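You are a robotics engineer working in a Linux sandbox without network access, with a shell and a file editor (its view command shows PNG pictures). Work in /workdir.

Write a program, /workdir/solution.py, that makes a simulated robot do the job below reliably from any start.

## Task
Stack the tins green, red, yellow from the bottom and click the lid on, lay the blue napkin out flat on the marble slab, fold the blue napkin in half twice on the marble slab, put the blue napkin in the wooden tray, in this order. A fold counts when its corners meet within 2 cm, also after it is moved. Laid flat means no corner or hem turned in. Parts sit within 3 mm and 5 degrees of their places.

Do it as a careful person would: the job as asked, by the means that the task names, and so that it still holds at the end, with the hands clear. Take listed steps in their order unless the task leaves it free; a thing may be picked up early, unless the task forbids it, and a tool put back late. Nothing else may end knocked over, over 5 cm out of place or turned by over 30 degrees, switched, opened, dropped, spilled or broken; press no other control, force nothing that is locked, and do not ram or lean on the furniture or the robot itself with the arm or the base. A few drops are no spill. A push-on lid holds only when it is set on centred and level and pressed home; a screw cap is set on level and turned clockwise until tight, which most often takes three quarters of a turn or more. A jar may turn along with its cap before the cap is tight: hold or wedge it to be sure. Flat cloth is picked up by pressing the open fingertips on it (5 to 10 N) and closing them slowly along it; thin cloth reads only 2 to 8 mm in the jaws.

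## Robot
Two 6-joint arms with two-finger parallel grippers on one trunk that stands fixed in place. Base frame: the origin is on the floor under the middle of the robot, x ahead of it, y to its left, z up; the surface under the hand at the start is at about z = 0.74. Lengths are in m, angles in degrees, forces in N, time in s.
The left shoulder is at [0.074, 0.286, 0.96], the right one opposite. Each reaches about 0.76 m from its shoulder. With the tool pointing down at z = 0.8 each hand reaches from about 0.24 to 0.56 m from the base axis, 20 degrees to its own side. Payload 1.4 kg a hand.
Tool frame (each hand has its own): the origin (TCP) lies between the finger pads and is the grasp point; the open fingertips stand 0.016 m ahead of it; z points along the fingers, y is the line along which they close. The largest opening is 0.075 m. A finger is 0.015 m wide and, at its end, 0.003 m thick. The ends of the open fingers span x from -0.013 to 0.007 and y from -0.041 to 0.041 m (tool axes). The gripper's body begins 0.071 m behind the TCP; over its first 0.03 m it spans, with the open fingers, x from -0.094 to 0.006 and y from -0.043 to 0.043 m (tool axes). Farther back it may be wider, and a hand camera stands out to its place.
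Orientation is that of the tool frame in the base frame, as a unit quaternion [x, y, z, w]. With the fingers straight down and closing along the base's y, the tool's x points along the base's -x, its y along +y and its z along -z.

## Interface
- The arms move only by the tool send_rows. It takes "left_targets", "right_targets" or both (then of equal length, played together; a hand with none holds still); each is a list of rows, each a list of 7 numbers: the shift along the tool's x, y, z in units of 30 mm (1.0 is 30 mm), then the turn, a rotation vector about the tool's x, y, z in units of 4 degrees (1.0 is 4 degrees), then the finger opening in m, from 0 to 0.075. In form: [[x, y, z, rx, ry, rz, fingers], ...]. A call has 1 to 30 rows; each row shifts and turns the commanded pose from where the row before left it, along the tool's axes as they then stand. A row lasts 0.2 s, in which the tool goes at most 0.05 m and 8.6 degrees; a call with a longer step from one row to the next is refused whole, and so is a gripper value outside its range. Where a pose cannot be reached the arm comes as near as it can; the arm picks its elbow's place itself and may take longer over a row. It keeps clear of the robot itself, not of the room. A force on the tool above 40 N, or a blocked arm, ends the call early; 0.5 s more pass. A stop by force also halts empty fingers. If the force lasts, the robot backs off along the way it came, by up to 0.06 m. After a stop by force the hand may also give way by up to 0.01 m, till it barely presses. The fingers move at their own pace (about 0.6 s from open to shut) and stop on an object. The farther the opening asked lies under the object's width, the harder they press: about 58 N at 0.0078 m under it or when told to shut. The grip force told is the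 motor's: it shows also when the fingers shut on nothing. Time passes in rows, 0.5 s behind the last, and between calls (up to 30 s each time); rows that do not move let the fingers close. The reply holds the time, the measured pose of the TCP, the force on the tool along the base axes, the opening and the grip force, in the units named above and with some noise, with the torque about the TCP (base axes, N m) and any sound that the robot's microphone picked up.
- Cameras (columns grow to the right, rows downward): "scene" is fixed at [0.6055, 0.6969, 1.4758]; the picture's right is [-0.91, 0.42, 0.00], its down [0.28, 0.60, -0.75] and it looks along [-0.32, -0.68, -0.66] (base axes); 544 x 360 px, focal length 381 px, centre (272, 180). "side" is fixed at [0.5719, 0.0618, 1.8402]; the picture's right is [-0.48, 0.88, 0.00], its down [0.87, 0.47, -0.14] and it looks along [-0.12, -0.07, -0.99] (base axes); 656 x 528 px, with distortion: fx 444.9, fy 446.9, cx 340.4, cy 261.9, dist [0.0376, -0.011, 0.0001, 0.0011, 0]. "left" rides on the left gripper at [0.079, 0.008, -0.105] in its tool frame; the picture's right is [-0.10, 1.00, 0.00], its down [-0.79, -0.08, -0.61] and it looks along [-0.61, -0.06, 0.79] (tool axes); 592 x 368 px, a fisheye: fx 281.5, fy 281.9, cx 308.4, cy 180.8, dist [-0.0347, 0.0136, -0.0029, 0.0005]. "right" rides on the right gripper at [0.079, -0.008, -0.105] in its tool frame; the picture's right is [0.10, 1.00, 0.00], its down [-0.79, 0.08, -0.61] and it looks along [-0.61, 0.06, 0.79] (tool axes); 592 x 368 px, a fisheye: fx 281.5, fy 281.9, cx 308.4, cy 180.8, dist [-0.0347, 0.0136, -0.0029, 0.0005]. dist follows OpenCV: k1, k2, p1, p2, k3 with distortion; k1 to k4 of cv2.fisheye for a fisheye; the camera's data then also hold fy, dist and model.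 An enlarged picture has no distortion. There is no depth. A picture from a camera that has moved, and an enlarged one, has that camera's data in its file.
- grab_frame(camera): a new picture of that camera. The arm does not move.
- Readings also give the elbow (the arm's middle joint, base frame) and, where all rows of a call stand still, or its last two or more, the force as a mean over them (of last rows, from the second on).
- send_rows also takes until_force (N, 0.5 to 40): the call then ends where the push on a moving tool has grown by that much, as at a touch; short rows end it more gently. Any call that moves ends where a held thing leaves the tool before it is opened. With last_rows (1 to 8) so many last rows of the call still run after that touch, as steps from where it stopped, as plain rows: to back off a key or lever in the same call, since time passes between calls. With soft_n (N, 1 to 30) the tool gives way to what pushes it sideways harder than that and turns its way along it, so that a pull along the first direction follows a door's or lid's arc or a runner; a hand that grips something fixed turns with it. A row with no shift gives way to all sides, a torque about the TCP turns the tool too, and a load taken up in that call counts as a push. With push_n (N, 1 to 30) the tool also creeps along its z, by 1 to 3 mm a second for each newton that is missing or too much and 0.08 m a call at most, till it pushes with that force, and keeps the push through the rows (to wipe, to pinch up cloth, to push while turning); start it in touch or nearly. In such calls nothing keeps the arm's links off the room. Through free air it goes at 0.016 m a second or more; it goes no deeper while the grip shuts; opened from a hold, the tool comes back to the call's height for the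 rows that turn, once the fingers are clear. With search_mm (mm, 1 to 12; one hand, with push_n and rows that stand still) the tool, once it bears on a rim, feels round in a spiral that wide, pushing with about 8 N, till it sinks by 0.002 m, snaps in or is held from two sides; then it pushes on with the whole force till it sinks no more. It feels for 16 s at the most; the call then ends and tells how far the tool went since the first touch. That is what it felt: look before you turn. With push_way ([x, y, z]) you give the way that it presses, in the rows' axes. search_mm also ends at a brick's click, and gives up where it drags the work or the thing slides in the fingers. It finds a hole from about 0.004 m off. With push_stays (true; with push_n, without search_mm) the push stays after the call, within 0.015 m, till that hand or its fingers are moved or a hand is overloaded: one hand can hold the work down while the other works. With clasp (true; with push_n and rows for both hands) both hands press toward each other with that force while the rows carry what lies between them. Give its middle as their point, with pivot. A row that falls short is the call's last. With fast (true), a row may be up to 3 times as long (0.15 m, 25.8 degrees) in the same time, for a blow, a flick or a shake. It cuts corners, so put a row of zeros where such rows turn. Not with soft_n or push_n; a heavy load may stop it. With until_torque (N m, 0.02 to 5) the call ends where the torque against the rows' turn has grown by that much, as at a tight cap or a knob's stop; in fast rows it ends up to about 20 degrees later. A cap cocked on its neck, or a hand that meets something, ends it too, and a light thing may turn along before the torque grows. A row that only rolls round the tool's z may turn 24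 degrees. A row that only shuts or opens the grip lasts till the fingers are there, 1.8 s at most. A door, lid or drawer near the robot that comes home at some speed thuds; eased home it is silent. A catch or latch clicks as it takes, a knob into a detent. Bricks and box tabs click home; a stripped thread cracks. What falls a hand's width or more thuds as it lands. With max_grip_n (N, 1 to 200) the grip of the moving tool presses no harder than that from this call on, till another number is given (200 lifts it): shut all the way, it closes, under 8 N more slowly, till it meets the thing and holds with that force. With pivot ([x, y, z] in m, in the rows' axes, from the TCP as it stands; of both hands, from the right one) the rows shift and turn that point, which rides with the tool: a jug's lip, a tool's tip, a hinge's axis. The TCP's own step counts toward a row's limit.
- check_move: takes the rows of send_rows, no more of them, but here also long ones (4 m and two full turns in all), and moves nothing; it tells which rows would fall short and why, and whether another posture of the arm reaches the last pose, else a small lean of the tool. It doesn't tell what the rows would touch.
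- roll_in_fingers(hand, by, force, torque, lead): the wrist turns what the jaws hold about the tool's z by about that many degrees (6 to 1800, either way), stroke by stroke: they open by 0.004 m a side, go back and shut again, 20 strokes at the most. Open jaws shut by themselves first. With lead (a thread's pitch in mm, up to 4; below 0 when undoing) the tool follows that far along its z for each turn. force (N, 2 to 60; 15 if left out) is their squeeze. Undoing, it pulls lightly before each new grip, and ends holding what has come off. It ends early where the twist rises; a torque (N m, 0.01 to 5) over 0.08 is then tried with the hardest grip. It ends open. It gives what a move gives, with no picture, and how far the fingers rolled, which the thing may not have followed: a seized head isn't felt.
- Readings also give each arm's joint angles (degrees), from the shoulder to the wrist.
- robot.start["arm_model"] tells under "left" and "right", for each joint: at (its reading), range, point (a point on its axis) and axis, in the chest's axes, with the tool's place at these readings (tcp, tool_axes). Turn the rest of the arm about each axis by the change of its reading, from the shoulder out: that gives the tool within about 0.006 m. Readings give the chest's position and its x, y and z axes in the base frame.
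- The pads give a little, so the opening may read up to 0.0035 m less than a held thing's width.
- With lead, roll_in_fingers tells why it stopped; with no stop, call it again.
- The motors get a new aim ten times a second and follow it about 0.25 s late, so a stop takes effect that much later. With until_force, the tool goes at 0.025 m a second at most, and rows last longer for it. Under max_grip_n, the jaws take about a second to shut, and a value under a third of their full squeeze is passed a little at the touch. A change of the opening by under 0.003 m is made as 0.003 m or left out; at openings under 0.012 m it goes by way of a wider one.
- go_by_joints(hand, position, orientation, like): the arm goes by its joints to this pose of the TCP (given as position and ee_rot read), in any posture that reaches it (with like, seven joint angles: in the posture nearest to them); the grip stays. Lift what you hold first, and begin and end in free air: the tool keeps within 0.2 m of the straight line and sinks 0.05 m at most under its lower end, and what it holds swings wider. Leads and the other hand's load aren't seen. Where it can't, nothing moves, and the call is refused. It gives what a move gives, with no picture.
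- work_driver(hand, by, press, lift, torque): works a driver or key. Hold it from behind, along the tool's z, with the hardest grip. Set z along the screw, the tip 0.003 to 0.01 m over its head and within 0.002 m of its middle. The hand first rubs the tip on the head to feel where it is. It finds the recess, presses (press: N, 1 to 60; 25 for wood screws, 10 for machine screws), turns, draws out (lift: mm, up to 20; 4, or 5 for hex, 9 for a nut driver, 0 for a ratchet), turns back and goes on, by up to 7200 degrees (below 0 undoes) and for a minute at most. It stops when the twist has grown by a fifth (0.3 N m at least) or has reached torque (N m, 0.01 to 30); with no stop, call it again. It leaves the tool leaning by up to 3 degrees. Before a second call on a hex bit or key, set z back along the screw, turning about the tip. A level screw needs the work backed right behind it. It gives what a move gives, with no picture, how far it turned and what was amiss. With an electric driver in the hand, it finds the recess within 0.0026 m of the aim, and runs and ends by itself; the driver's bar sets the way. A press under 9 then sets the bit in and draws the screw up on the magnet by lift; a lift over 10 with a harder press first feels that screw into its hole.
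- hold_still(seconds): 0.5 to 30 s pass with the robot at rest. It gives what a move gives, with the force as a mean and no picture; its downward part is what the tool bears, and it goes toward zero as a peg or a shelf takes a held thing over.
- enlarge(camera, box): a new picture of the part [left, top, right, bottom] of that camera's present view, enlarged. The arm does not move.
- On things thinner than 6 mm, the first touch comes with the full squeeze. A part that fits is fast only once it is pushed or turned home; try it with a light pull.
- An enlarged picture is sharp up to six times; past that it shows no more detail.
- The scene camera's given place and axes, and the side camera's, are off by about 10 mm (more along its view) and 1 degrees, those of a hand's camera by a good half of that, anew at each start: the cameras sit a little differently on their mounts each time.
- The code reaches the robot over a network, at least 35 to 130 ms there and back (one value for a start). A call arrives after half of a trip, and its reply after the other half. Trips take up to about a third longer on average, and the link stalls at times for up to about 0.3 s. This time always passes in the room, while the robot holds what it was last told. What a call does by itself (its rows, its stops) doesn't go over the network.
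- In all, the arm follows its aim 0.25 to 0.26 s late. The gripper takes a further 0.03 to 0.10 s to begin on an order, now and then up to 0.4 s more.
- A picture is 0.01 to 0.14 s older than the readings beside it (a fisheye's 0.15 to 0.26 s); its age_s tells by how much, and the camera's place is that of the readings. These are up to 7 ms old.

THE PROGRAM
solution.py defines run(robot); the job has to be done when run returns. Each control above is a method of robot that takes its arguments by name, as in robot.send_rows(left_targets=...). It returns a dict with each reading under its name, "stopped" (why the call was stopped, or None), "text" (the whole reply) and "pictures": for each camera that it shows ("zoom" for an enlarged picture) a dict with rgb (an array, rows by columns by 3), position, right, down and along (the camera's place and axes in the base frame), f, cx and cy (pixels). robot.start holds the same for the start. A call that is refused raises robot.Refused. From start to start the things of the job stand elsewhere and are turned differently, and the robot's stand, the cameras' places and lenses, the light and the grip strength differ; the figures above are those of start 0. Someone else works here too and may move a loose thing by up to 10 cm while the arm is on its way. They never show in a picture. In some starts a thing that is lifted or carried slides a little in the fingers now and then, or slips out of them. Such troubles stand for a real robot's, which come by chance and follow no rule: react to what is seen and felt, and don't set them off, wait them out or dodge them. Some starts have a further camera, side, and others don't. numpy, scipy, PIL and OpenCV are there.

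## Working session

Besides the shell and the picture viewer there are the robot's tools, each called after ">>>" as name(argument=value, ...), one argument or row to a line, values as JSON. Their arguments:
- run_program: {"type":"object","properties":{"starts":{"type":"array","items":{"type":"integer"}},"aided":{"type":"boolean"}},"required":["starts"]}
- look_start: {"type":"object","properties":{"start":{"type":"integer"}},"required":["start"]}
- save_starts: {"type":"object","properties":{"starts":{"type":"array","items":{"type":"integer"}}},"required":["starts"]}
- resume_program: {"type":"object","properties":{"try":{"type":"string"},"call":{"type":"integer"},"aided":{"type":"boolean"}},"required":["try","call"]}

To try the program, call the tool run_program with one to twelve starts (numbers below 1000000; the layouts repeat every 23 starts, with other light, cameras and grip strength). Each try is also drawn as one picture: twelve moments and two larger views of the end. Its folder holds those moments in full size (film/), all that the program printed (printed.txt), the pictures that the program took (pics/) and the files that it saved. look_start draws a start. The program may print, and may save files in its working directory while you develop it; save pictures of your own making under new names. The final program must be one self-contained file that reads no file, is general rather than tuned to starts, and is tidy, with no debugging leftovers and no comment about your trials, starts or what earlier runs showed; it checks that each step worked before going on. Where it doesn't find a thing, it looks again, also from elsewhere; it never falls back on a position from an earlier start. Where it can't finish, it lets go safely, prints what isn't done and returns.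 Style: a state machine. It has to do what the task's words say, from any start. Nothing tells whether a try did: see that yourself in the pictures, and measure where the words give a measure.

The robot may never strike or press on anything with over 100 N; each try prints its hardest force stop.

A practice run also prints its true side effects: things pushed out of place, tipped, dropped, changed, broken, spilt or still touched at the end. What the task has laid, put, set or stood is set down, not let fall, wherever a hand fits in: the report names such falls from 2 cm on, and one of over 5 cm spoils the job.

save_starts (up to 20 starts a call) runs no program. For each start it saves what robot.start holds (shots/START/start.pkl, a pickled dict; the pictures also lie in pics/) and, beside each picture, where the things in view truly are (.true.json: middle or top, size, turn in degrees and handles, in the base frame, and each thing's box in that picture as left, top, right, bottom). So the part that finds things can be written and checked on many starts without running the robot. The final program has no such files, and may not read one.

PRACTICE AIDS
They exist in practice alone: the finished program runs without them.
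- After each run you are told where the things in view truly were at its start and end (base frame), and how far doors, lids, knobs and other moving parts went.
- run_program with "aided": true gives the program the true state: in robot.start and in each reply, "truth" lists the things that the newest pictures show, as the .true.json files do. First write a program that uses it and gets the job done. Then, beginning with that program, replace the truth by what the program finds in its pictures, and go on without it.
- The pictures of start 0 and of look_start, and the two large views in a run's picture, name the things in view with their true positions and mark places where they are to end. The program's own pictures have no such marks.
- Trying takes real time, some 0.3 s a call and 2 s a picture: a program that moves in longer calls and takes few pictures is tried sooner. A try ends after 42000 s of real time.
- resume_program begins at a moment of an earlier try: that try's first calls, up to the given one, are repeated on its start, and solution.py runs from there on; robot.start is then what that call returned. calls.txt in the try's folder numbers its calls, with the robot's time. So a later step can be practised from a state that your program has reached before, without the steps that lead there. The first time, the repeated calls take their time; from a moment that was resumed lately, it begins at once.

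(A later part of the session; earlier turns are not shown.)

```bash
cd /workdir && cat src/e_cloth.py
```

```text
# ---------------------------------------------------------------- handling cloth

@dataclass
class Bite:
    """A pinch at the cloth's edge: the point on the edge, the direction into the cloth, and how much that direction matters."""
    edge: np.ndarray
    inward: np.ndarray
    keenness: float = 3.0
    depth: float = 0.028
    dip: float = np.radians(3)
    later: callable = lambda poses, yaws: 0

    @classmethod
    def astride(cls, point, across, width, keenness=30.0):
        """A pinch with both fingertips on the cloth, which raises a ridge through a point."""
        return cls(point - (width / 2 - 0.01) * across, across, keenness, width - 0.01, 0.0)

    @property
    def width(self):
        return self.depth + 0.01

    @property
    def middle(self):
        return self.edge + (self.depth - self.width / 2) * self.inward


def drape(start, end, curve=1.25):
    """Points from a high start to a low end along which hanging cloth is laid out without slack."""
    heights = np.linspace(1, 0, 7)[:, None]
    return end + level(start - end) * heights ** curve + (start - end) * UP * heights


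class ClothHands:
    """Pinching cloth up, carrying it and letting it go, with one hand or both."""

    def __init__(self, rig):
        self.rig = rig
        self.holders, self.misses = [], 0

    # ------------------------------------------------------------ planning

    def pinch_options(self, arm, bite, other_balls):
        """The cheapest hand poses for a bite, the outer fingertip a little the lower, and their costs."""
        rolls, tilts = np.radians(combinations(np.arange(-112.5, 113, 7.5), np.arange(-42, 46, 6)))
        yaws = arm.outward(bite.middle) + rolls + wrap(bearing(bite.inward) - arm.outward(bite.middle), np.radians(7.5))
        fingertips = bite.middle + np.array([-1, 1])[:, None, None] * bite.width / 2 * heading(yaws + np.pi / 2)
        surfaces = self.rig.on_surface(np.concatenate([fingertips + offset for offset in ring(0, 0.012, 4)]))[..., 2]
        lowest_edge = np.clip(0.05 * tilts, -0.008, 0.006)[:, None] * AHEAD
        poses = hand_pose(at_height(fingertips.mean(0), surfaces.max(0)), yaws, tilts) @ pose(np.eye(3), -lowest_edge)
        poses[:, :3, :3] = turn(bite.dip * np.cross(bite.inward, UP)) @ poses[:, :3, :3]
        askew = wrap(yaws + np.pi / 2 - bearing(bite.inward), np.pi)
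        costs = (sum(self.rig.strain(arm, shifted(poses, lift * UP), 0.04, other_balls=other_balls) for lift in (0, 0.035))
                 + bite.keenness * askew ** 2 + bite.later(poses, yaws) + tilts ** 2 + 0.02 * rolls ** 2 + 200 * np.ptp(surfaces, axis=0))
        cheapest = np.argsort(costs)[:100]
        return poses[cheapest], costs[cheapest]

    def plan_pinches(self, bites):
        """A pose for each hand's bite, and their cost."""
        other_balls = NO_ARM if len(bites) == 2 else None
        poses, costs = zip(*(self.pinch_options(arm, bite, other_balls) for arm, bite in bites.items()))
        total = costs[0]
        if len(bites) == 2:
            first, second = (arm.balls(arm.solve(options)[0], 0.04) for arm, options in zip(bites, poses))
            apart = arms_apart(first[:, None], second)
            total = costs[0][:, None] + costs[1] + np.where(apart > 0.012, np.maximum(1 - apart / 0.04, 0), np.inf)
        picks = np.unravel_index(total.argmin(), total.shape)
        return {arm: options[pick] for arm, options, pick in zip(bites, poses, picks)}, total.min()

    @staticmethod
    def overturn(arm, goal, twist):
        """The cost of pinching so that the wrist is overturned once it has made a twist on its way to a goal."""
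        return lambda poses, yaws: 3 * np.maximum(np.abs(yaws + twist - arm.outward(goal)) - 1.85, 0) ** 2

    def stiff_carry(self, arm, way, turned):
        """The cost of pinching so that the hand, once turned, cannot keep its attitude along a way."""
        return lambda poses, yaws: 3 * np.minimum(self.rig.strain(arm, pose(turned @ poses[:, :3, :3], way[:, None]), 0.025, (), NO_ARM), 2).mean(0)

    def nearest_route(self, arm, start, wishes, other_balls):
        """Hand poses at the wished places; where reach and room demand it they lean about the held edge, or else wring it."""
        steps = np.array([-75, -58, -42, -28, -16, -7, 0, 7, 16, 28, 42, 58, 75])
        rolls, slants, leans = np.radians(combinations(steps[1:-1], steps, np.arange(-78, 79, 13)))
        closing = wishes[:, None, :3, 1]
        turns = yawed(rolls) @ turn(leans[:, None] * unit(np.cross(UP, closing))) @ turn(slants[:, None] * closing)
        options = pose(turns @ wishes[:, None, :3, :3], wishes[:, None, :3, 3])
        late = 8 * np.linspace(0, 1, len(wishes))[:, None] ** 8
        costs = (0.5 + late) * leans ** 2 + (5 + late) * (rolls ** 2 + slants ** 2) + 100 * (arm.chain.solve(options)[1] < 0)
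        kept = np.arange(len(wishes))[:, None], np.argsort(costs)[:, :600]
        costs = costs[kept] + 3 * self.rig.strain(arm, options[kept], 0.025, other_balls=other_balls)
        return self.rig.cheapest_route(arm, options[kept], costs, start)

    def plan_carry(self, starts, ways, twist=0.0, lean=0.0):
        """Routes through each hand's points, and their cost; the hands turn by twist and end leaning into the last leg."""
        ways = {arm: np.array([starts[arm][:3, 3], *way]) for arm, way in ways.items()}
        legs = np.diff(list(ways.values()), axis=1)
        counts = np.ceil(norm(legs).max(0) / 0.05).astype(int)
        shares = np.linspace(0, 1, counts.sum() + 1)[1:]
        lean_axis = np.cross(UP, unit(level(legs[:, -1].sum(0))))
        turns = turn(lean * shares[:, None] ** 2 * lean_axis) @ yawed(twist * np.minimum(2 * shares, 1))
        wishes = {arm: pose(turns @ starts[arm][:3, :3],
                            np.concatenate([np.linspace(a, b, n + 1)[1:] for a, b, n in zip(way, way[1:], counts)]))
                  for arm, way in ways.items()}
        plans = []
        for order in itertools.permutations(ways):
            routes, total, balls = {}, 0.0, None if len(ways) == 1 else NO_ARM
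            for arm in order:
                routes[arm], cost = self.nearest_route(arm, starts[arm], wishes[arm], balls)
                total, balls = total + cost, arm.balls(arm.solve(routes[arm])[0], 0.025)[:, None]
            plans.append((routes, total / len(shares)))
        return min(plans, key=lambda plan: plan[1])

    # ------------------------------------------------------------ doing

    @staticmethod
    def holds_cloth(arm):
        return 0.0008 < arm.opening < 0.02

    def pinch(self, bites):
        """Presses each hand's fingertips on the cloth and shuts them slowly; after a miss they press harder."""
        rig = self.rig
        if len(bites) == 2:
            for arm in bites:
                rig.rest(arm)
        poses, cost = self.plan_pinches(bites)
        if np.isinf(cost):
            raise Setback("the napkin cannot be pinched there")
        for arm, target in poses.items():
            rig.travel(arm, shifted(target, 0.035 * UP - 0.025 * target[:3, 2]), bites[arm].width)
        over = {arm: shifted(target, 0.007 * UP) for arm, target in poses.items()}
        rig.follow({arm: [shifted(target, 0.025 * UP), target] for arm, target in over.items()}, 0.015)
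        rig.settle(over, 0.0012, 3)
        self.holders += bites
        rig.press({arm: -(9 + 2 * (self.misses % 3)) * UP for arm in bites}, 3)
        openings = np.r_[np.arange(max(bite.width for bite in bites.values()), 0.005, -0.004), 0]
        try:
            rig.send({arm: [arm.aim] * len(openings) for arm in bites}, dict.fromkeys(bites, openings))
        except Setback:
            rig.set_jaws(dict.fromkeys(bites, 0.0))
        self.misses = 0 if all(map(self.holds_cloth, bites)) else self.misses + 1
        if self.misses:
            self.release(bites)
            raise Setback("the cloth did not come up between the fingers")

    def carry(self, ways, twist=0.0, lean=0.0, pace=0.03):
        """Takes the holding hands through their points, pausing at the top."""
        routes, cost = self.plan_carry({arm: arm.pose for arm in ways}, ways, twist, lean)
        if np.isinf(cost):
            raise Setback("no free way for the napkin")
        heights = np.mean(list(routes.values()), axis=0)[:, 2, 3]
        stops = sorted({0, 1 + heights.argmax(), len(heights)})
        for first, last in zip(stops, stops[1:]):
            self.rig.follow({arm: route[first:last] for arm, route in routes.items()}, pace)
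            if not all(map(self.holds_cloth, ways)):
                raise Setback("the napkin slipped from the fingers")

    def release(self, arms):
        """Opens the jaws and draws the fingers out backwards."""
        rig, arms = self.rig, list(arms)
        self.holders = [arm for arm in self.holders if arm not in arms]
        rig.set_jaws(dict.fromkeys(arms, 0.025))
        steps = np.array([[0.012, 0], [0.024, 0], [0.035, 0.002], [0.04, 0.015], [0.04, 0.035]])
        rig.follow({arm: self.nearest_route(arm, arm.pose, shifted(arm.pose, steps @ [-arm.pose[:3, 2], UP]), None)[0]
                    for arm in arms}, 0.014)

    def release_ahead(self, arms, onward):
        """Opens the jaws with the rear fingers standing still, so that a hem that was turned over unrolls, and lifts them."""
        rig, openings, tracks = self.rig, np.linspace(0, 0.048, 4)[1:], {}
        self.holders = []
        for arm in arms:
            aimed = arm.true_pose(arm.aim)
            tracks[arm] = arm.solve(shifted(aimed, openings[:, None] / 2 * aimed[:3, 1] * np.sign(aimed[:3, 1] @ onward)))[0]
        rig.send(tracks, dict.fromkeys(arms, openings))
        rig.follow({arm: self.nearest_route(arm, arm.pose, shifted(arm.pose, np.outer([0.02, 0.045], UP)), None)[0] for arm in arms})

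    def plan_slide(self, arm, start, goal, twist, facing, leads):
        """The cost of sliding cloth with an arm, that arm, and its hand's poses."""
        rig, best_lead = self.rig, leads[0]
        yaws, tilts, leads = combinations(facing + np.radians(np.arange(0, 360, 15)), np.radians(np.arange(-40, 41, 10)), leads)
        shares = np.linspace(0, 1, int(max(norm(goal - start) / 0.014, abs(twist) / 0.08)) + 4)[:, None]
        chords = shares * np.sinc(shares * twist / 2 / np.pi) / np.sinc(twist / 2 / np.pi)
        middles = start + chords[..., None] * (yawed((shares - 1) * twist / 2) @ (goal - start))
        tips = middles + leads[:, None] * heading(facing + shares * twist)
        poses = hand_pose(at_height(tips, rig.slab.centre[2] + 0.006), yaws + shares * twist, tilts)
        stations = poses[np.linspace(0, len(poses) - 1, 5).astype(int)]
        costs = (sum(rig.strain(arm, shifted(stations, lift * UP), JAW_OPEN, (), NO_ARM).sum(0) for lift in (0, 0.035))
                 + 2 * wrap(yaws - facing, np.pi) ** 2 + tilts ** 2 + 30 * np.abs(leads - best_lead)
                 + 300 * np.maximum(rig.slab.beyond(tips).max(0) + 0.015, 0))
        return costs.min(), arm, poses[:, costs.argmin()]

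    def slide(self, start, goal, twist, facing, leads):
        """Moves flat cloth like a sheet, its middle from start to goal, under open fingertips that face a bearing.

        They press at one of the leads ahead of its middle, the first if they can.
        """
        rig = self.rig
        cost, arm, poses = min((self.plan_slide(arm, start, goal, twist, facing, leads) for arm in rig.arms), key=lambda plan: plan[0])
        if np.isinf(cost):
            raise Setback("the napkin cannot be slid there")
        rig.rest(rig.other(arm))
        rig.travel(arm, shifted(poses[0], 0.035 * UP))
        rig.go(arm, poses[0], 0.015)
        rig.settle({arm: poses[0]}, 0.0015, 2)
        rig.press({arm: -6 * UP}, 3)
        angles, touched = arm.solve(poses)[0], arm.tip
        track = angles + arm.chain.torques(angles, poses[:, :3, 3], -6 * UP) / JOINT_STIFFNESS
        rig.send({arm: track[1:] - track[0] + arm.aim})
        lag = level(poses[-1, :3, 3] - poses[0, :3, 3] + touched - arm.tip)
        rig.swing({arm: arm.aim + arm.solve(shifted(poses[-1], lag))[0] - angles[-1]}, 0.012)
        rig.swing({arm: arm.solve(shifted(arm.pose, 0.002 * UP))[0]}, 0.015)
        rig.go(arm, shifted(poses[-1], 0.035 * UP), 0.015)
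```

```bash
cd /workdir && cat src/e_napkin.py
```

```text
# How far from the left and the right corner a hem is pinched for a fold.
SHEET_INSETS, STRIP_INSETS = (0.036, 0.036), (0.028, 0.018)
# The way of a hem down onto the one beneath: how far beyond that, and how high.
FOLD_DESCENT = np.array([[-0.09, 0.075], [-0.042, 0.032], [-0.029, 0.013]])


def within_reach(middle, sides, reach):
    """Draws a point between the hands towards the robot till neither hand is farther than reach from its arm's foot."""
    limits = [arm.chain.foot[0] + np.sqrt(reach ** 2 - (middle + side - arm.chain.foot)[1] ** 2) for arm, side in sides.items()]
    return np.r_[min(middle[0], *limits), middle[1:]]


class Napkin:
    """The napkin: how it lies, and how it is spread, folded and put away."""

    def __init__(self, rig):
        self.rig, self.hands = rig, ClothHands(rig)
        self.cloth, self.tray = None, None
        self.swatches, self.crease = [], None

    @property
    def bench(self):
        """The near middle of the place, in reach of both arms, where the napkin is spread."""
        x, y, z = self.rig.slab.centre
        return np.array([max(x - 0.13, 0.29), y - 0.12, z])

    @property
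    def home(self):
        """Where the middle of the flat napkin belongs: on the slab, its near hem not too close to be pinched."""
        x, y, z = self.rig.slab.centre
        return np.array([max(x, min(x + 0.022, 0.39)), y, z])

    def lane(self):
        """Where the middle of the lengthwise strip belongs: where the two hands, close together, fold it most easily."""
        strip = np.array([[-2, -1, 0], [2, -1, 0], [2, 1, 0], [-2, 1, 0]]) * NAPKIN_SIDE / 4
        return min((self.home + aside * LEFT for aside in (-0.07, -0.035, 0.0, 0.035)),
                   key=lambda middle: self.plan_fold(middle + strip, STRIP_INSETS, 0.0)[0])

    # ------------------------------------------------------------ looking

    def ground(self, centre, reach):
        plan = Plan(centre, reach, 0.001)
        plan.points = self.rig.on_surface(plan.points)
        return plan

    def observe(self, centre, radius=0.21):
        """Looks with a free hand till all of the napkin has been seen, but for the end that the right hand may hold."""
        rig, holders, views = self.rig, self.hands.holders, []
        arm = rig.left if holders else rig.nearer(centre)
        if not holders:
            rig.rest(rig.other(arm))
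        hidden = disc(centre, radius)
        while len(hidden) > 3 and len(views) < 4:
            views.append(rig.go_look(arm, rig.on_surface(np.r_[hidden, ring(centre, radius)])))
            for top, width in (post for name, post in rig.posts.items() if name == "lid"):
                views[-1].cover(np.r_[ring(top, width + 0.004), ring(rig.on_surface(top), width + 0.004)])
            self.cloth = Cloth(self.ground(centre, 0.3), views)
            centre, hidden = self.cloth.centre, self.cloth.hidden
            if holders:
                hidden = hidden[hidden[:, 1] > self.cloth.outline[:, 1].max() - 0.15]

    def search(self):
        """Finds the napkin where it was last seen, or else round the slab."""
        slab = self.rig.slab.centre
        zones = [slab + [0.1, -0.32, 0], slab, self.bench + 0.2 * AHEAD, slab + [0.1, 0.3, 0], slab + [0, -0.55, 0]]
        for zone in zones if self.cloth is None else [self.cloth.centre, *zones]:
            with contextlib.suppress(Setback):
                return self.observe(zone)
        raise Setback("the napkin is nowhere in sight")

    def locate_tray(self):
        """Finds the tray where it was last seen, or else round the slab."""
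        rig = self.rig
        zones = [rig.slab.centre + [x, y, 0] for x, y in ((0.1, 0.32), (0.2, 0.3), (0, 0.36), (0.1, -0.32))]
        for zone in zones if self.tray is None else [self.tray.centre, *zones]:
            zone = at_height(zone, rig.table + TRAY_HEIGHT)
            for _ in range(2):
                view = rig.go_look(rig.nearer(zone), disc(zone, 0.19))
                score, tray = find_tray(view, zone)
                if score > 0.55 and view.shows(tray.outline(4)).mean() > 0.8:
                    self.tray = tray
                    return
                zone = tray.centre if score > 0.3 else zone
        raise Setback("the wooden tray is not in sight")

    def shows_near_hem(self):
        right, left = self.cloth.near_hem()
        return 0.26 < norm(left - right) < 0.335 and self.cloth.share > 0.45

    def has_shape(self, depth, width, slack):
        """Whether the napkin is a rectangle of these measures, with all of its corners out."""
        corners = self.cloth.corners
        sides = np.roll(corners, -1, 0) - corners
        border = (corners + np.linspace(0, 1, 12)[:, None, None] * sides).reshape(-1, 3)
        return np.abs(norm(sides) - [depth, width] * 2).max() < slack and self.cloth.gaps(border).max() < slack

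    def is_nearly_flat(self):
        return self.cloth.share > 0.85 and self.has_shape(NAPKIN_SIDE, NAPKIN_SIDE, 0.07)

    def is_flat(self):
        return self.has_shape(0.307, 0.307, 0.011) and self.cloth.share > 0.995

    def is_on_slab(self):
        return self.rig.slab.beyond(self.cloth.outline).max() < 0.003

    def is_halved(self):
        return self.has_shape(0.154, 0.311, 0.025) or self.has_shape(0.311, 0.154, 0.025)

    def lies_lengthwise(self):
        return abs(self.turn_to(-self.rig.slab.outward(1))) < 0.5

    def lies_ready(self, place):
        """Whether the napkin lies on the slab and near enough to a place to be folded."""
        ahead, aside, _ = self.cloth.corners.mean(0) - place
        return self.is_on_slab() and -0.012 < ahead < 0.025 and abs(aside) < 0.025 and abs(self.skew()) < 0.13

    def is_quartered(self):
        return self.has_shape(0.154, 0.154, 0.025)

    def is_in_tray(self):
        return self.tray is not None and self.tray.beyond(self.cloth.outline).max() < 0

    # ------------------------------------------------------------ spreading

    def best_bite(self, arm, costs, keenness):
        """The bite at the point of the outline where these costs and those of the pinch are least."""
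        cloth = self.cloth
        costs = costs + 30 * np.maximum(arm.distance(cloth.outline) - 0.6, 0)
        options = [(costs[i], Bite(cloth.outline[i], cloth.inward[i], keenness)) for i in np.argsort(costs)[:45:3]]
        return min(options, key=lambda option: option[0] + self.hands.plan_pinches({arm: option[1]})[1])[1]

    def corner_bite(self, arm):
        """A bite on a hem beside what looks most like a free corner."""
        cloth = self.cloth
        merits = 3 * cloth.cornerness + 8 * norm(cloth.outline - cloth.centre)
        tips = merits == ndimage.maximum_filter1d(merits, 21, mode="wrap")
        costs = (50 * np.abs(cdist(cloth.outline, cloth.outline[tips]) - 0.03) - merits[tips]).min(1)
        return self.best_bite(arm, costs - cloth.hemness, 0.7)

    def fetch(self):
        """Brings the napkin into the right arm's reach."""
        arm = self.rig.left
        self.rig.rest(self.rig.right)
        self.hands.pinch({arm: self.corner_bite(arm)})
        self.hands.carry({arm: [arm.tip + 0.15 * UP, self.rig.slab.centre + 0.36 * UP, self.bench + [0.08, 0, 0.04]]})
        self.hands.release([arm])

    def draw_out(self):
        """Lets the napkin hang from the right hand and drags it out to the right, so that a corner trails."""
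        rig, arm, slab = self.rig, self.rig.right, self.rig.slab.centre
        start = np.array([self.bench[0] + 0.08, slab[1] + (0.1 if slab[1] < 0.09 else -0.1), slab[2] + 0.42])
        end = rig.on_surface(start - 0.55 * LEFT) + 0.03 * UP
        rig.rest(rig.left)
        self.hands.pinch({arm: self.corner_bite(arm)})
        self.hands.carry({arm: [arm.tip + 0.15 * UP, at_height((arm.tip + start) / 2, start[2] - 0.01), *drape(start, end)]})
        self.observe(end + 0.31 * LEFT, 0.15)

    def stretch(self):
        """Takes a hem well up from the trailing corner with the left hand and lays the napkin away, folded askew."""
        rig, cloth = self.rig, self.cloth
        spokes = norm(cloth.outline - cloth.outline[norm(cloth.outline - rig.right.tip).argmax()])
        self.hands.pinch({rig.left: self.best_bite(rig.left, 25 * np.abs(spokes - 0.13) - 1.5 * cloth.hemness, 1.0)})
        span = norm(rig.left.tip - rig.right.tip) + 0.02
        sides = {rig.left: span / 2 * LEFT, rig.right: -span / 2 * LEFT}
        end = within_reach(self.bench + 0.28 * AHEAD + 0.04 * UP, sides, 0.7)
        way = drape(self.bench + 0.27 * UP, end)
        self.hands.carry({arm: [arm.tip + 0.12 * UP, *way + side] for arm, side in sides.items()})
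        self.hands.release(sides)
        self.observe(end + [-0.1, 0.04, 0], 0.23)

    def put_down(self):
        """Lowers whatever the hands still hold onto the bench and lets go."""
        hands = self.hands
        hands.holders = [arm for arm in hands.holders if hands.holds_cloth(arm)]
        if hands.holders:
            try:
                middle = np.mean([arm.tip for arm in hands.holders], axis=0)
                if middle[2] > self.bench[2] + 0.07:
                    for arm in set(self.rig.arms) - set(hands.holders):
                        self.rig.rest(arm)
                    hands.carry({arm: [arm.tip - middle + self.bench + [0.12, 0, 0.04]] for arm in hands.holders})
            finally:
                hands.release(hands.holders)

    # ------------------------------------------------------------ laying flat and folding

    def take_near_hem(self, goal):
        """Pinches the near hem with both hands; returns their offsets from its middle once it runs across, and the twist to that."""
        rig = self.rig
        right, left = self.cloth.near_hem()
        along = unit(level(left - right))
        inward, twist = np.cross(along, UP), np.pi / 2 - bearing(along)
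        plans = []
        for insets in itertools.product((0.038, 0.052, 0.066), repeat=2):
            bites = {rig.left: Bite(left - insets[0] * along, inward), rig.right: Bite(right + insets[1] * along, inward)}
            sides = {arm: (bite.edge - (left + right) / 2) @ along * LEFT for arm, bite in bites.items()}
            for arm, side in sides.items():
                bites[arm].later = self.hands.overturn(arm, goal + side, twist)
            plans.append((self.hands.plan_pinches(bites)[1] + 20 * sum(insets), bites, sides))
        _, bites, sides = min(plans, key=lambda plan: plan[0])
        self.hands.pinch(bites)
        return sides, twist

    def lay_flat(self):
        """Lets the napkin hang by its near hem beyond the slab and draws it out towards the robot."""
        slab = self.rig.slab.centre
        end = self.home - (NAPKIN_SIDE / 2 - 0.03) * AHEAD + 0.028 * UP
        taut = (NAPKIN_SIDE + 0.015) / norm(np.subtract(*self.cloth.near_hem()))
        sides, twist = self.take_near_hem(end)
        top = within_reach(slab + 0.26 * AHEAD + 0.31 * UP, sides, 0.74)
        way = np.array([top, *drape(top - 0.05 * UP, end + 0.03 * AHEAD), end])
        self.hands.carry({arm: [arm.tip + 0.14 * UP, *way + taut * side] for arm, side in sides.items()}, twist, 0.9, 0.04)
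        self.hands.release(sides)
        self.observe(slab, 0.23)

    def skew(self):
        """The turn that would set the flat napkin square to the slab."""
        near_right, far_right, far_left, near_left = self.cloth.corners
        return wrap(self.rig.slab.yaw - bearing(far_right + far_left - near_right - near_left), np.pi / 2)

    def centre(self, place):
        """Slides the napkin to a place and squares it."""
        middle = self.cloth.corners.mean(0)
        self.hands.slide(middle, place, self.skew(), bearing(place - middle), [0.02, 0, 0.05, -0.05])
        self.observe(place, 0.23)

    def scrape(self):
        """Slides the side with the worst corner off the slab and back, so that the slab's edge turns out what is tucked under."""
        slab, corners = self.rig.slab.centre, self.cloth.corners
        gaps = self.cloth.gaps(corners)
        outward = np.sign((corners[gaps.argmax()] - slab)[0]) * AHEAD
        beyond = slab + min(0.065 + max(1.7 * gaps.max(), 0.04), 0.17) * outward
        self.hands.slide(corners.mean(0), beyond, self.skew(), bearing(outward), [0, 0.05, -0.05, 0.1, -0.1])
        self.hands.slide(beyond, self.home, 0.0, bearing(-outward), [0.1, 0.05, 0, -0.05, -0.1])
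        self.observe(slab, 0.23)

    def plan_fold(self, corners, insets, drag):
        """Cost, bites and ways to take the near hem over to the far one, which is first dragged that much nearer."""
        rig, hands = self.rig, self.hands
        near, far, legs = corners[[3, 0]], corners[[2, 1]], legs_of(corners)[:, 1]
        inward, onward = np.cross(legs[:2], UP)
        far = far - (0.017 + drag) * onward
        arch = np.array([[-0.218, 0.075 + min(drag, 0.065)], [-0.148, 0.105], *FOLD_DESCENT]) @ [onward, UP]
        bites, ways = {}, {}
        for arm, start, end, leg in zip(rig.arms, near, far, np.array([-1, 1]) * insets):
            bites[arm] = Bite(start + leg * legs[0], inward, 20.0)
            ways[arm] = np.array([bites[arm].middle + 0.035 * UP, *end + leg * legs[1] + arch, end + leg * legs[1] + 0.015 * UP])
            bites[arm].later = hands.stiff_carry(arm, ways[arm][[2, -1]], np.eye(3))
        poses, cost = hands.plan_pinches(bites)
        return cost + 5 * hands.plan_carry(poses, ways)[1] + 30 * drag, bites, ways, far

    def fold(self, insets, drags):
        """Lays the near hem on the far one, which is sighted on the way; returns the far left and right corners.

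        A pinched hem takes a set, so the hands do not linger.
        """
        rig, hands, cloth = self.rig, self.hands, self.cloth
        legs = legs_of(cloth.corners)[[2, 1]]
        swatches = [Swatch(cloth.views, *corner) for corner in zip(cloth.corners[[2, 1]] + 0.002 * UP, legs)]
        _, bites, ways, far = min((self.plan_fold(cloth.corners, insets, drag) for drag in drags), key=lambda plan: plan[0])
        hands.pinch(bites)
        span = norm(level(rig.left.tip - rig.right.tip))
        hands.carry({arm: way[:3] for arm, way in ways.items()}, pace=0.05)
        views = [rig.snapshot(arm, ring(corner + 0.02 * leg.sum(0), 0.11)) for arm, corner, leg in zip(rig.arms, far, legs)]
        found, fits = map(np.array, zip(*(swatch.find([view, *views], corner + 0.002 * UP, leg, 45, 15)
                                          for swatch, view, corner, leg in zip(swatches, views, far, legs))))
        if fits.max() > 0.6:
            far = far + level(found - far)[np.where(fits > 0.6, [0, 1], fits.argmax())]
        along = unit(far[0] - far[1])
        onward = np.cross(along, UP)
        way = far.mean(0) + (insets[1] - insets[0]) / 2 * along + FOLD_DESCENT @ [onward, UP]
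        ways = {rig.left: way + span / 2 * along, rig.right: way - span / 2 * along}
        hands.carry(ways, pace=0.04)
        rig.settle({arm: arm.true_pose(arm.aim) for arm in ways}, 0.002, 1)
        hands.release_ahead(ways, onward)
        self.crease = -onward
        self.observe(far.mean(0) - 0.07 * onward, 0.06 + span / 2)
        return far

    def miss(self, swatch, corner, legs):
        """How far the corner of the top layer that a swatch shows lies from a corner beneath it."""
        found, fit = swatch.find(self.cloth.views, corner + 0.005 * UP, legs, 16, 0)
        return norm(level(found - corner)) if fit > 0.5 else np.inf

    def fold_once(self):
        """Doubles the napkin; returns by how much its corners miss each other."""
        corners = self.cloth.corners
        self.swatches = [Swatch(self.cloth.views, *corner) for corner in zip(corners, legs_of(corners))]
        left, right = self.fold(SHEET_INSETS, [0.0, 0.05, 0.09])
        legs = legs_of(self.cloth.corners)
        return max(self.miss(self.swatches[3], left, legs[2]), self.miss(self.swatches[0], right, legs[1]))

    def fold_twice(self):
        """Doubles the strip, whose open side is on the left; returns by how much the top corner misses the others."""
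        left, _ = self.fold(STRIP_INSETS, [0.0, 0.05])
        return self.miss(self.swatches[2], left, legs_of(self.cloth.corners)[2, ::-1])

    # ------------------------------------------------------------ turning and putting away

    def turn_to(self, direction):
        """The turn that makes the last fold face a direction."""
        sides = np.roll(self.cloth.corners, -1, 0) - self.cloth.corners
        sides = sides - np.roll(sides, 2, 0)
        facings = unit(np.cross(sides[norm(sides) > 0.7 * norm(sides).max()], UP))
        self.crease = facings[np.argmax(facings @ self.crease)]
        return wrap(bearing(direction) - bearing(self.crease))

    def swivel(self, goal, twist, handle):
        """Turns the napkin by drawing a spot near its edge round the point about which it turns by itself."""
        middle, spoke = self.cloth.corners.mean(0), 0.085 * unit(handle)
        start = goal + spoke - yawed(twist) @ spoke
        if norm(start - middle) > 0.025:
            self.hands.slide(middle, start, 0.0, bearing(start - middle), [0.02, 0, 0.04, -0.04])
            middle = start
        self.hands.slide(middle, goal, twist, bearing(handle), norm(handle) * np.array([1, 0.6, 0]))
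        self.crease = yawed(twist) @ self.crease
        self.observe(goal, 0.1 + norm(handle))

    def turn_strip(self):
        """Turns the doubled napkin lengthwise, its fold to the right, so that both hands can fold it again."""
        twist = self.turn_to(-self.rig.slab.outward(1))
        goal = self.home - 0.07 * LEFT if twist > 1 else self.lane
        self.swivel(goal, twist, 0.115 * np.cross(self.crease, UP))

    @property
    def trayward(self):
        return max(self.tray.outward(np.arange(4)), key=lambda out: out @ (self.tray.centre - self.rig.slab.centre))

    def faces_tray(self):
        return abs(self.turn_to(self.trayward)) < 0.5

    def turn_packet(self):
        """Turns the packet's last fold towards the tray."""
        slab, twist = self.rig.slab.centre, self.turn_to(self.trayward)
        self.swivel(slab + [min(0.03, 0.47 - slab[0]), 0.04 * self.trayward[1], 0], twist, 0.042 * self.crease)

    def put_away(self):
        """Pinches the packet across its last fold and draws it over the rim, that fold first."""
        rig, tray = self.rig, self.tray
        arm, corners, onward = rig.nearer(tray.centre), self.cloth.corners, self.trayward
        edge = max((corners + np.roll(corners, 1, 0)) / 2, key=lambda middle: middle @ onward)
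        spoke = edge - corners.mean(0)
        twist = wrap(bearing(onward) - bearing(spoke))
        end = at_height(tray.centre + (norm(spoke) - 0.02) * onward, rig.table + TRAY_FLOOR + 0.01)
        way = end + np.array([[-0.26, 0.025], [-0.2, 0.045], [-0.14, 0.055], [-0.09, 0.05], [-0.045, 0.035], [0, 0]]) @ [onward, UP]
        way = way[(way - edge) @ onward >= min((end - edge) @ onward, 0)]
        bite = Bite.astride(edge - 0.022 * unit(spoke), unit(np.cross(UP, spoke)), 0.05)
        bite.later = self.hands.stiff_carry(arm, way, yawed(twist))
        rig.rest(rig.other(arm))
        self.hands.pinch({arm: bite})
        self.hands.carry({arm: [arm.tip + 0.02 * UP + 0.01 * onward, *way]}, twist, 0.0, 0.015)
        self.hands.release([arm])
        self.observe(tray.centre, 0.16)
```

```bash
cd /workdir && cat src/b3_napkin.py src/f_job.py exp/common.py exp/g.py dev/x.sh
```

```text
# ---------------------------------------------------------------- seeing the napkin and the tray

def looks_like_tray(rgb):
    red, green, blue = np.moveaxis(rgb, -1, 0)
    return (green - blue < 0.49 * (red - blue)) & (red > 1.25 * blue) & (green > 0.42 * red) & (red > 40)


def find_tray(view, around):
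    """The tray's place near a point, on that level, and how well a reddish square fits there."""
    plan = Plan(around, 0.3, 0.002)
    rgb = view.sample(plan.points)
    votes = np.where(looks_like_tray(rgb), 1.0, -1.0 * (looks_like_wood(rgb) | looks_like_marble(rgb)))
    return best_square(plan, votes * view.shows(plan.points), TRAY_SIDE)


def blueness(rgb):
    return np.log((rgb[..., 2] + 12) / (rgb[..., 0] + 12))


def morph(mask, operation, radius):
    kernel = cv2.getStructuringElement(cv2.MORPH_ELLIPSE, (2 * radius + 1, 2 * radius + 1))
    return cv2.morphologyEx(mask.astype(np.uint8), operation, kernel) > 0


def weave_of(blue, mask):
    """The local direction of the check, as complex numbers with four times its bearing."""
    down, across = np.gradient(cv2.GaussianBlur(blue.astype(np.float32), (0, 0), 2))
    weights = np.hypot(down, across) * morph(mask, cv2.MORPH_ERODE, 4)
    angles = 4 * np.arctan2(down, across)
    real, imaginary, total = (cv2.GaussianBlur(weights * part, (0, 0), 14) for part in (np.cos(angles), np.sin(angles), 1))
    return (real + 1j * imaginary) / (total + 1e-4)


def fit_line(points, start, end, doubt=0.02):
    """Shifts the ends of a stretch sideways, by about doubt at most, onto the line that most of the points follow."""
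    along = unit(level(end - start))
    across = np.cross(UP, along)
    shares = (points - start) @ along / norm(level(end - start))
    shifts = consensus(np.c_[1 - shares, shares], (points - start) @ across, np.ones(len(points)), np.full(2, doubt), 0.003)
    return np.array([start, end]) + shifts[:, None] * across


def legs_of(corners):
    """For each corner of a four-sided figure, the directions of its sides: lengthwise, then across."""
    return unit(corners[[[1, 3], [0, 2], [3, 1], [2, 0]]] - corners[:, None])


class Cloth:
    """The napkin's silhouette on a plan with millimetre cells, pieced together from views."""

    def __init__(self, plan, views):
        self.plan, self.views = plan, views
        shown, blue, stripes = np.zeros((3, *plan.points.shape[:2]), bool)
        for view in views:
            rgb, fresh = view.sample(plan.points), view.shows(plan.points) & ~shown
            tint = cv2.GaussianBlur(blueness(rgb), (0, 0), 1)
            blue |= morph(fresh & (tint > 0.16) & (rgb[..., 2] > rgb[..., 0] + 14), cv2.MORPH_OPEN, 1)
            stripes |= fresh & (tint > -0.115) & (rgb[..., 0] < view.glare)
            shown |= fresh
        stripes = morph(stripes & morph(blue, cv2.MORPH_DILATE, 9), cv2.MORPH_OPEN, 2)
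        labels, _ = ndimage.label(ndimage.binary_fill_holes(morph(blue | stripes, cv2.MORPH_CLOSE, 9)))
        self.mask = mask = (labels > 0) & (labels == np.bincount(labels.ravel(), blue.ravel()).argmax())
        self.share = mask.sum() * (plan.cell / NAPKIN_SIDE) ** 2
        if self.share < 0.03:
            raise Setback("the napkin is not in sight")
        self.centre = plan.points[mask].mean(0)
        self.hidden = plan.points[morph(mask, cv2.MORPH_DILATE, 12) & ~shown][::40]
        columns, rows = cv2.findContours(mask.astype(np.uint8), cv2.RETR_EXTERNAL, cv2.CHAIN_APPROX_NONE)[0][0][::3, 0].T
        border, weave = plan.points[rows, columns], weave_of(blue, mask)[rows, columns]
        inward = unit(np.cross(np.roll(border, -6, 0) - np.roll(border, 6, 0), UP))
        behind, ahead = (unit(level(np.roll(border, steps, 0) - border)) for steps in (12, -12))
        hemness, *leg_fits = (np.real(weave * np.exp(-4j * bearing(way))) for way in (inward, behind, ahead))
        cornerness = np.maximum(np.min(leg_fits, axis=0), 0) * np.cross(behind, ahead)[:, 2]
        in_view = morph(shown, cv2.MORPH_ERODE, 6)[rows, columns]
        if in_view.sum() < 20:
            raise Setback("the napkin's edge is not in sight")
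        self.outline, self.inward, self.hemness, self.cornerness = (part[in_view] for part in (border, inward, hemness, cornerness))

    def near_hem(self):
        """The right and left end of the longest straight hem that faces the robot."""
        facing = (self.inward[:, 0] > 0.6) & (self.hemness > 0.2)
        if facing.sum() >= 20:
            points = self.outline[facing]
            start, end = fit_line(points, *(np.median(points, 0) + [[0, -0.15, 0], [0, 0.15, 0]]), 0.08)
            along = unit(end - start)
            places, offsets = np.array([along, np.cross(along, UP)]) @ (self.outline - start).T
            hem = places[facing & (np.abs(offsets) < 0.012) & (np.abs(self.inward @ along) < 0.4)]
            if len(hem) >= 20:
                places = places[(np.abs(offsets) < 0.015) & (places > hem.min() - 0.025) & (places < hem.max() + 0.025)]
                return start + np.array([[places.min()], [places.max()]]) * along
        return np.array([self.centre, self.centre])

    def corners(self):
        """The corners of the best four-sided figure: near right, far right, far left, near left."""
        box = self.plan.place(cv2.boxPoints(cv2.minAreaRect(self.plan.cells(self.outline).astype(np.float32))))
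        box = at_height(box[np.argsort(bearing(box - box.mean(0)))], self.centre[2])
        lines = []
        for start, end in zip(box, np.roll(box, -1, 0)):
            inward = np.cross(UP, unit(end - start))
            points = self.outline[(self.inward @ inward > 0.8) & ((self.outline - start) @ inward < 0.05)]
            lines.append(np.cross(*at_height(fit_line(points, start, end), 1.0)))
        crossings = np.cross(np.roll(lines, 1, 0), lines)
        crossings = at_height(crossings / crossings[:, 2:], self.centre[2])
        return np.array([self.sharpen(*corner) for corner in zip(crossings, legs_of(crossings))])

    def sharpen(self, corner, legs):
        """Moves a corner to where the stretches of the outline next to it would meet."""
        for _ in range(2):
            places = ((self.outline - corner) @ np.linalg.pinv(legs)).T
            beside = (np.abs(places) < 0.015) & (np.abs(places[::-1] - 0.025) < 0.011)
            corner = corner + (np.array([np.median(np.r_[off[near], 0]) for off, near in zip(places, beside)]) + 0.0007) @ legs
        return corner

    def gaps(self, points):
        """How far points lie from the outline."""
        return cdist(points[:, :2], self.outline[:, :2]).min(1)


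class Swatch:
    """The look of the napkin at one of its corners, by which that corner is found again."""

    def __init__(self, views, corner, legs):
        self.tints = self.sample(views, corner, legs, -15, 48)

    @staticmethod
    def sample(views, corner, legs, first, last):
        """The tints on a millimetre grid along a corner's legs."""
        points = corner + np.dstack(np.meshgrid(*[np.arange(first, last) / 1000] * 2)) @ legs
        tints = np.select([view.shows(points) for view in views], [blueness(view.sample(points)) for view in views])
        return cv2.GaussianBlur(np.clip(tints, -0.18, 0.3).astype(np.float32), (0, 0), 1.5)

    def find(self, views, guess, legs, reach, margin):
        """The corner's place within reach (mm) of a guess, and how well it fits; margin (mm) is the bare ground round it."""
        area = self.sample(views, guess, legs, -margin - reach, 48 + reach)
        fits = cv2.matchTemplate(area, self.tints[15 - margin:, 15 - margin:], cv2.TM_CCOEFF_NORMED)
        _, fit, _, cell = cv2.minMaxLoc(fits)
        return guess + (np.array(cell) - reach) / 1000 @ legs, fit


# ---------------------------------------------------------------- the job

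class Job:
    """The state machine: each state is a method that returns the name of the next one."""

    def __init__(self, robot):
        self.rig = Rig(robot)
        self.tiffin = Tiffin(self.rig)
        self.napkin = Napkin(self.rig)
        self.state = "calibrate"
        self.folds, self.scrapes = 0, 0
        self.visits = collections.Counter()

    def calibrate(self):
        self.rig.locate_slab()
        self.rig.calibrate()
        return "find_parts"

    def find_parts(self):
        if self.tiffin.next is None:
            return "find_napkin"
        self.tiffin.survey()
        return "move_part"

    def move_part(self):
        self.tiffin.move_next()
        return "move_part" if self.tiffin.next else "find_napkin"

    def find_napkin(self):
        self.napkin.search()
        return self.next_for_napkin()

    def next_for_napkin(self):
        """The state that follows from how the napkin lies; a fold only counts while the napkin keeps its shape."""
        napkin = self.napkin
        if self.folds == 2 and napkin.is_quartered():
            napkin.locate_tray()
            return "done" if napkin.is_in_tray() else "put_away" if napkin.faces_tray() else "turn_packet"
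        if self.folds == 1 and napkin.is_halved():
            if not napkin.lies_lengthwise():
                return "turn_strip"
            return "fold_twice" if napkin.lies_ready(napkin.lane) else "centre"
        self.folds = 0
        if napkin.is_flat():
            return "fold_once" if napkin.lies_ready(napkin.home) else "centre"
        if napkin.is_nearly_flat() and self.scrapes < 3:
            return "scrape"
        if napkin.shows_near_hem():
            return "lay_flat"
        return "draw_out" if self.rig.right.distance(napkin.cloth.outline).min() < 0.62 else "fetch"

    def fetch(self):
        self.napkin.fetch()
        return "find_napkin"

    def draw_out(self):
        self.napkin.draw_out()
        return "stretch"

    def stretch(self):
        self.napkin.stretch()
        return self.next_for_napkin()

    def lay_flat(self):
        self.scrapes = 0
        self.napkin.lay_flat()
        return self.next_for_napkin()

    def scrape(self):
        self.scrapes += 1
        self.napkin.scrape()
        return self.next_for_napkin()

    def centre(self):
        self.napkin.centre(self.napkin.lane if self.folds else self.napkin.home)
        return self.next_for_napkin()

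    def fold_once(self):
        self.folds = 1 if self.napkin.fold_once() <= FOLD_TOLERANCE else 0
        return self.next_for_napkin()

    def turn_strip(self):
        self.napkin.turn_strip()
        return self.next_for_napkin()

    def fold_twice(self):
        self.folds = 2 if self.napkin.fold_twice() <= FOLD_TOLERANCE else 0
        return self.next_for_napkin()

    def turn_packet(self):
        self.napkin.turn_packet()
        return self.next_for_napkin()

    def put_away(self):
        self.napkin.put_away()
        return self.next_for_napkin()

    def make_safe(self):
        self.tiffin.put_back()
        self.napkin.put_down()

    def step(self):
        try:
            self.state = getattr(self, self.state)()
        except (Setback, self.rig.robot.Refused) as setback:
            self.note(setback)
            self.state = {"calibrate": "calibrate", "find_parts": "find_parts", "move_part": "find_parts"}.get(self.state, "find_napkin")
            with contextlib.suppress(Setback, self.rig.robot.Refused):
                self.make_safe()

    def note(self, setback):
        pass

    def run(self):
        while self.state != "done" and self.visits[self.state] < (12 if self.state in ("move_part", "change_grip") else 7):
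            self.visits[self.state] += 1
            self.step()


def run(robot):
    Job(robot).run()
mm=lambda x:(np.array(x)*1e3).round().astype(int).tolist()
def runno(): return int(os.getcwd().split('/runs/')[1][:3])
def truec(rig):
    sl=rig.slab; return sl.centre+(np.array(tru('blue napkin')['own_corners'])-SPY.truth['marble slab']['top'])@yawed(sl.yaw).T
def spread4(tag=''):
    if 'blue napkin' not in SPY.truth: return
    c=np.array(tru('blue napkin')['own_corners']); d=cdist(c,c)[np.triu_indices(4,1)]; log('SPREAD',tag,mm(d[d<0.15]),mm(c-[0,0,0.75]),'top',mm(tru('blue napkin')['top_z']-0.75))
MOMENTS={}
def moment(run,ck,call=None):
    for l in open(f'/workdir/runs/{run}/calls.txt'):
        if l.split()[0]==str(call or ck): MOMENTS[float(l.split()[1])]=(run,ck,call or ck)
def auto(f):
    global run
    def run(robot):
        k=min(MOMENTS,key=lambda k:abs(k-robot.start['time'])); job=quick(robot,*MOMENTS[k]); log('FROM',MOMENTS[k])
        try: f(job,job.rig,job.napkin)
        except Exception: log(traceback.format_exc())
        log('END')
_ra=ClothHands.release_ahead
def _ra2(h,ways,onward):
    if 'blue napkin' in SPY.truth: c=truec(h.rig); log('  landed',[(mm(a.tip-w[-1]),a.pose[:3,2].round(2).tolist(),mm((c-a.tip)[norm(c-a.tip)<0.08])) for a,w in ways.items()])
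    _ra(h,ways,onward)
    for a,w in ways.items(): h.rig.snapshot(a,ring(w[-1],0.08))
ClothHands.release_ahead=_ra2
STOP=()
def main(job):
    while job.state!='done' and job.visits[job.state]<12 and job.state not in STOP:
        s=job.state; job.visits[s]+=1; job.step()
        if s in('fold_once','turn_strip','fold_twice','turn_packet','put_away'):
            fixed('scene',job.napkin.cloth.centre,0.14 if s in('fold_once','turn_strip') else 0.1,s); spread4(s)
            if not job.folds and job.state!='find_napkin' and ONCE: break
ONCE=True
def onward(job,rig,n): job.state='find_napkin'; main(job)
moment('054_start15',286)
FOLD_TOLERANCE=np.inf
auto(onward)
#!/bin/bash
cd /workdir; dev/mkexp.sh src/*.py dev/hooks.py dev/jobhooks.py dev/clothhooks.py "$@"
```

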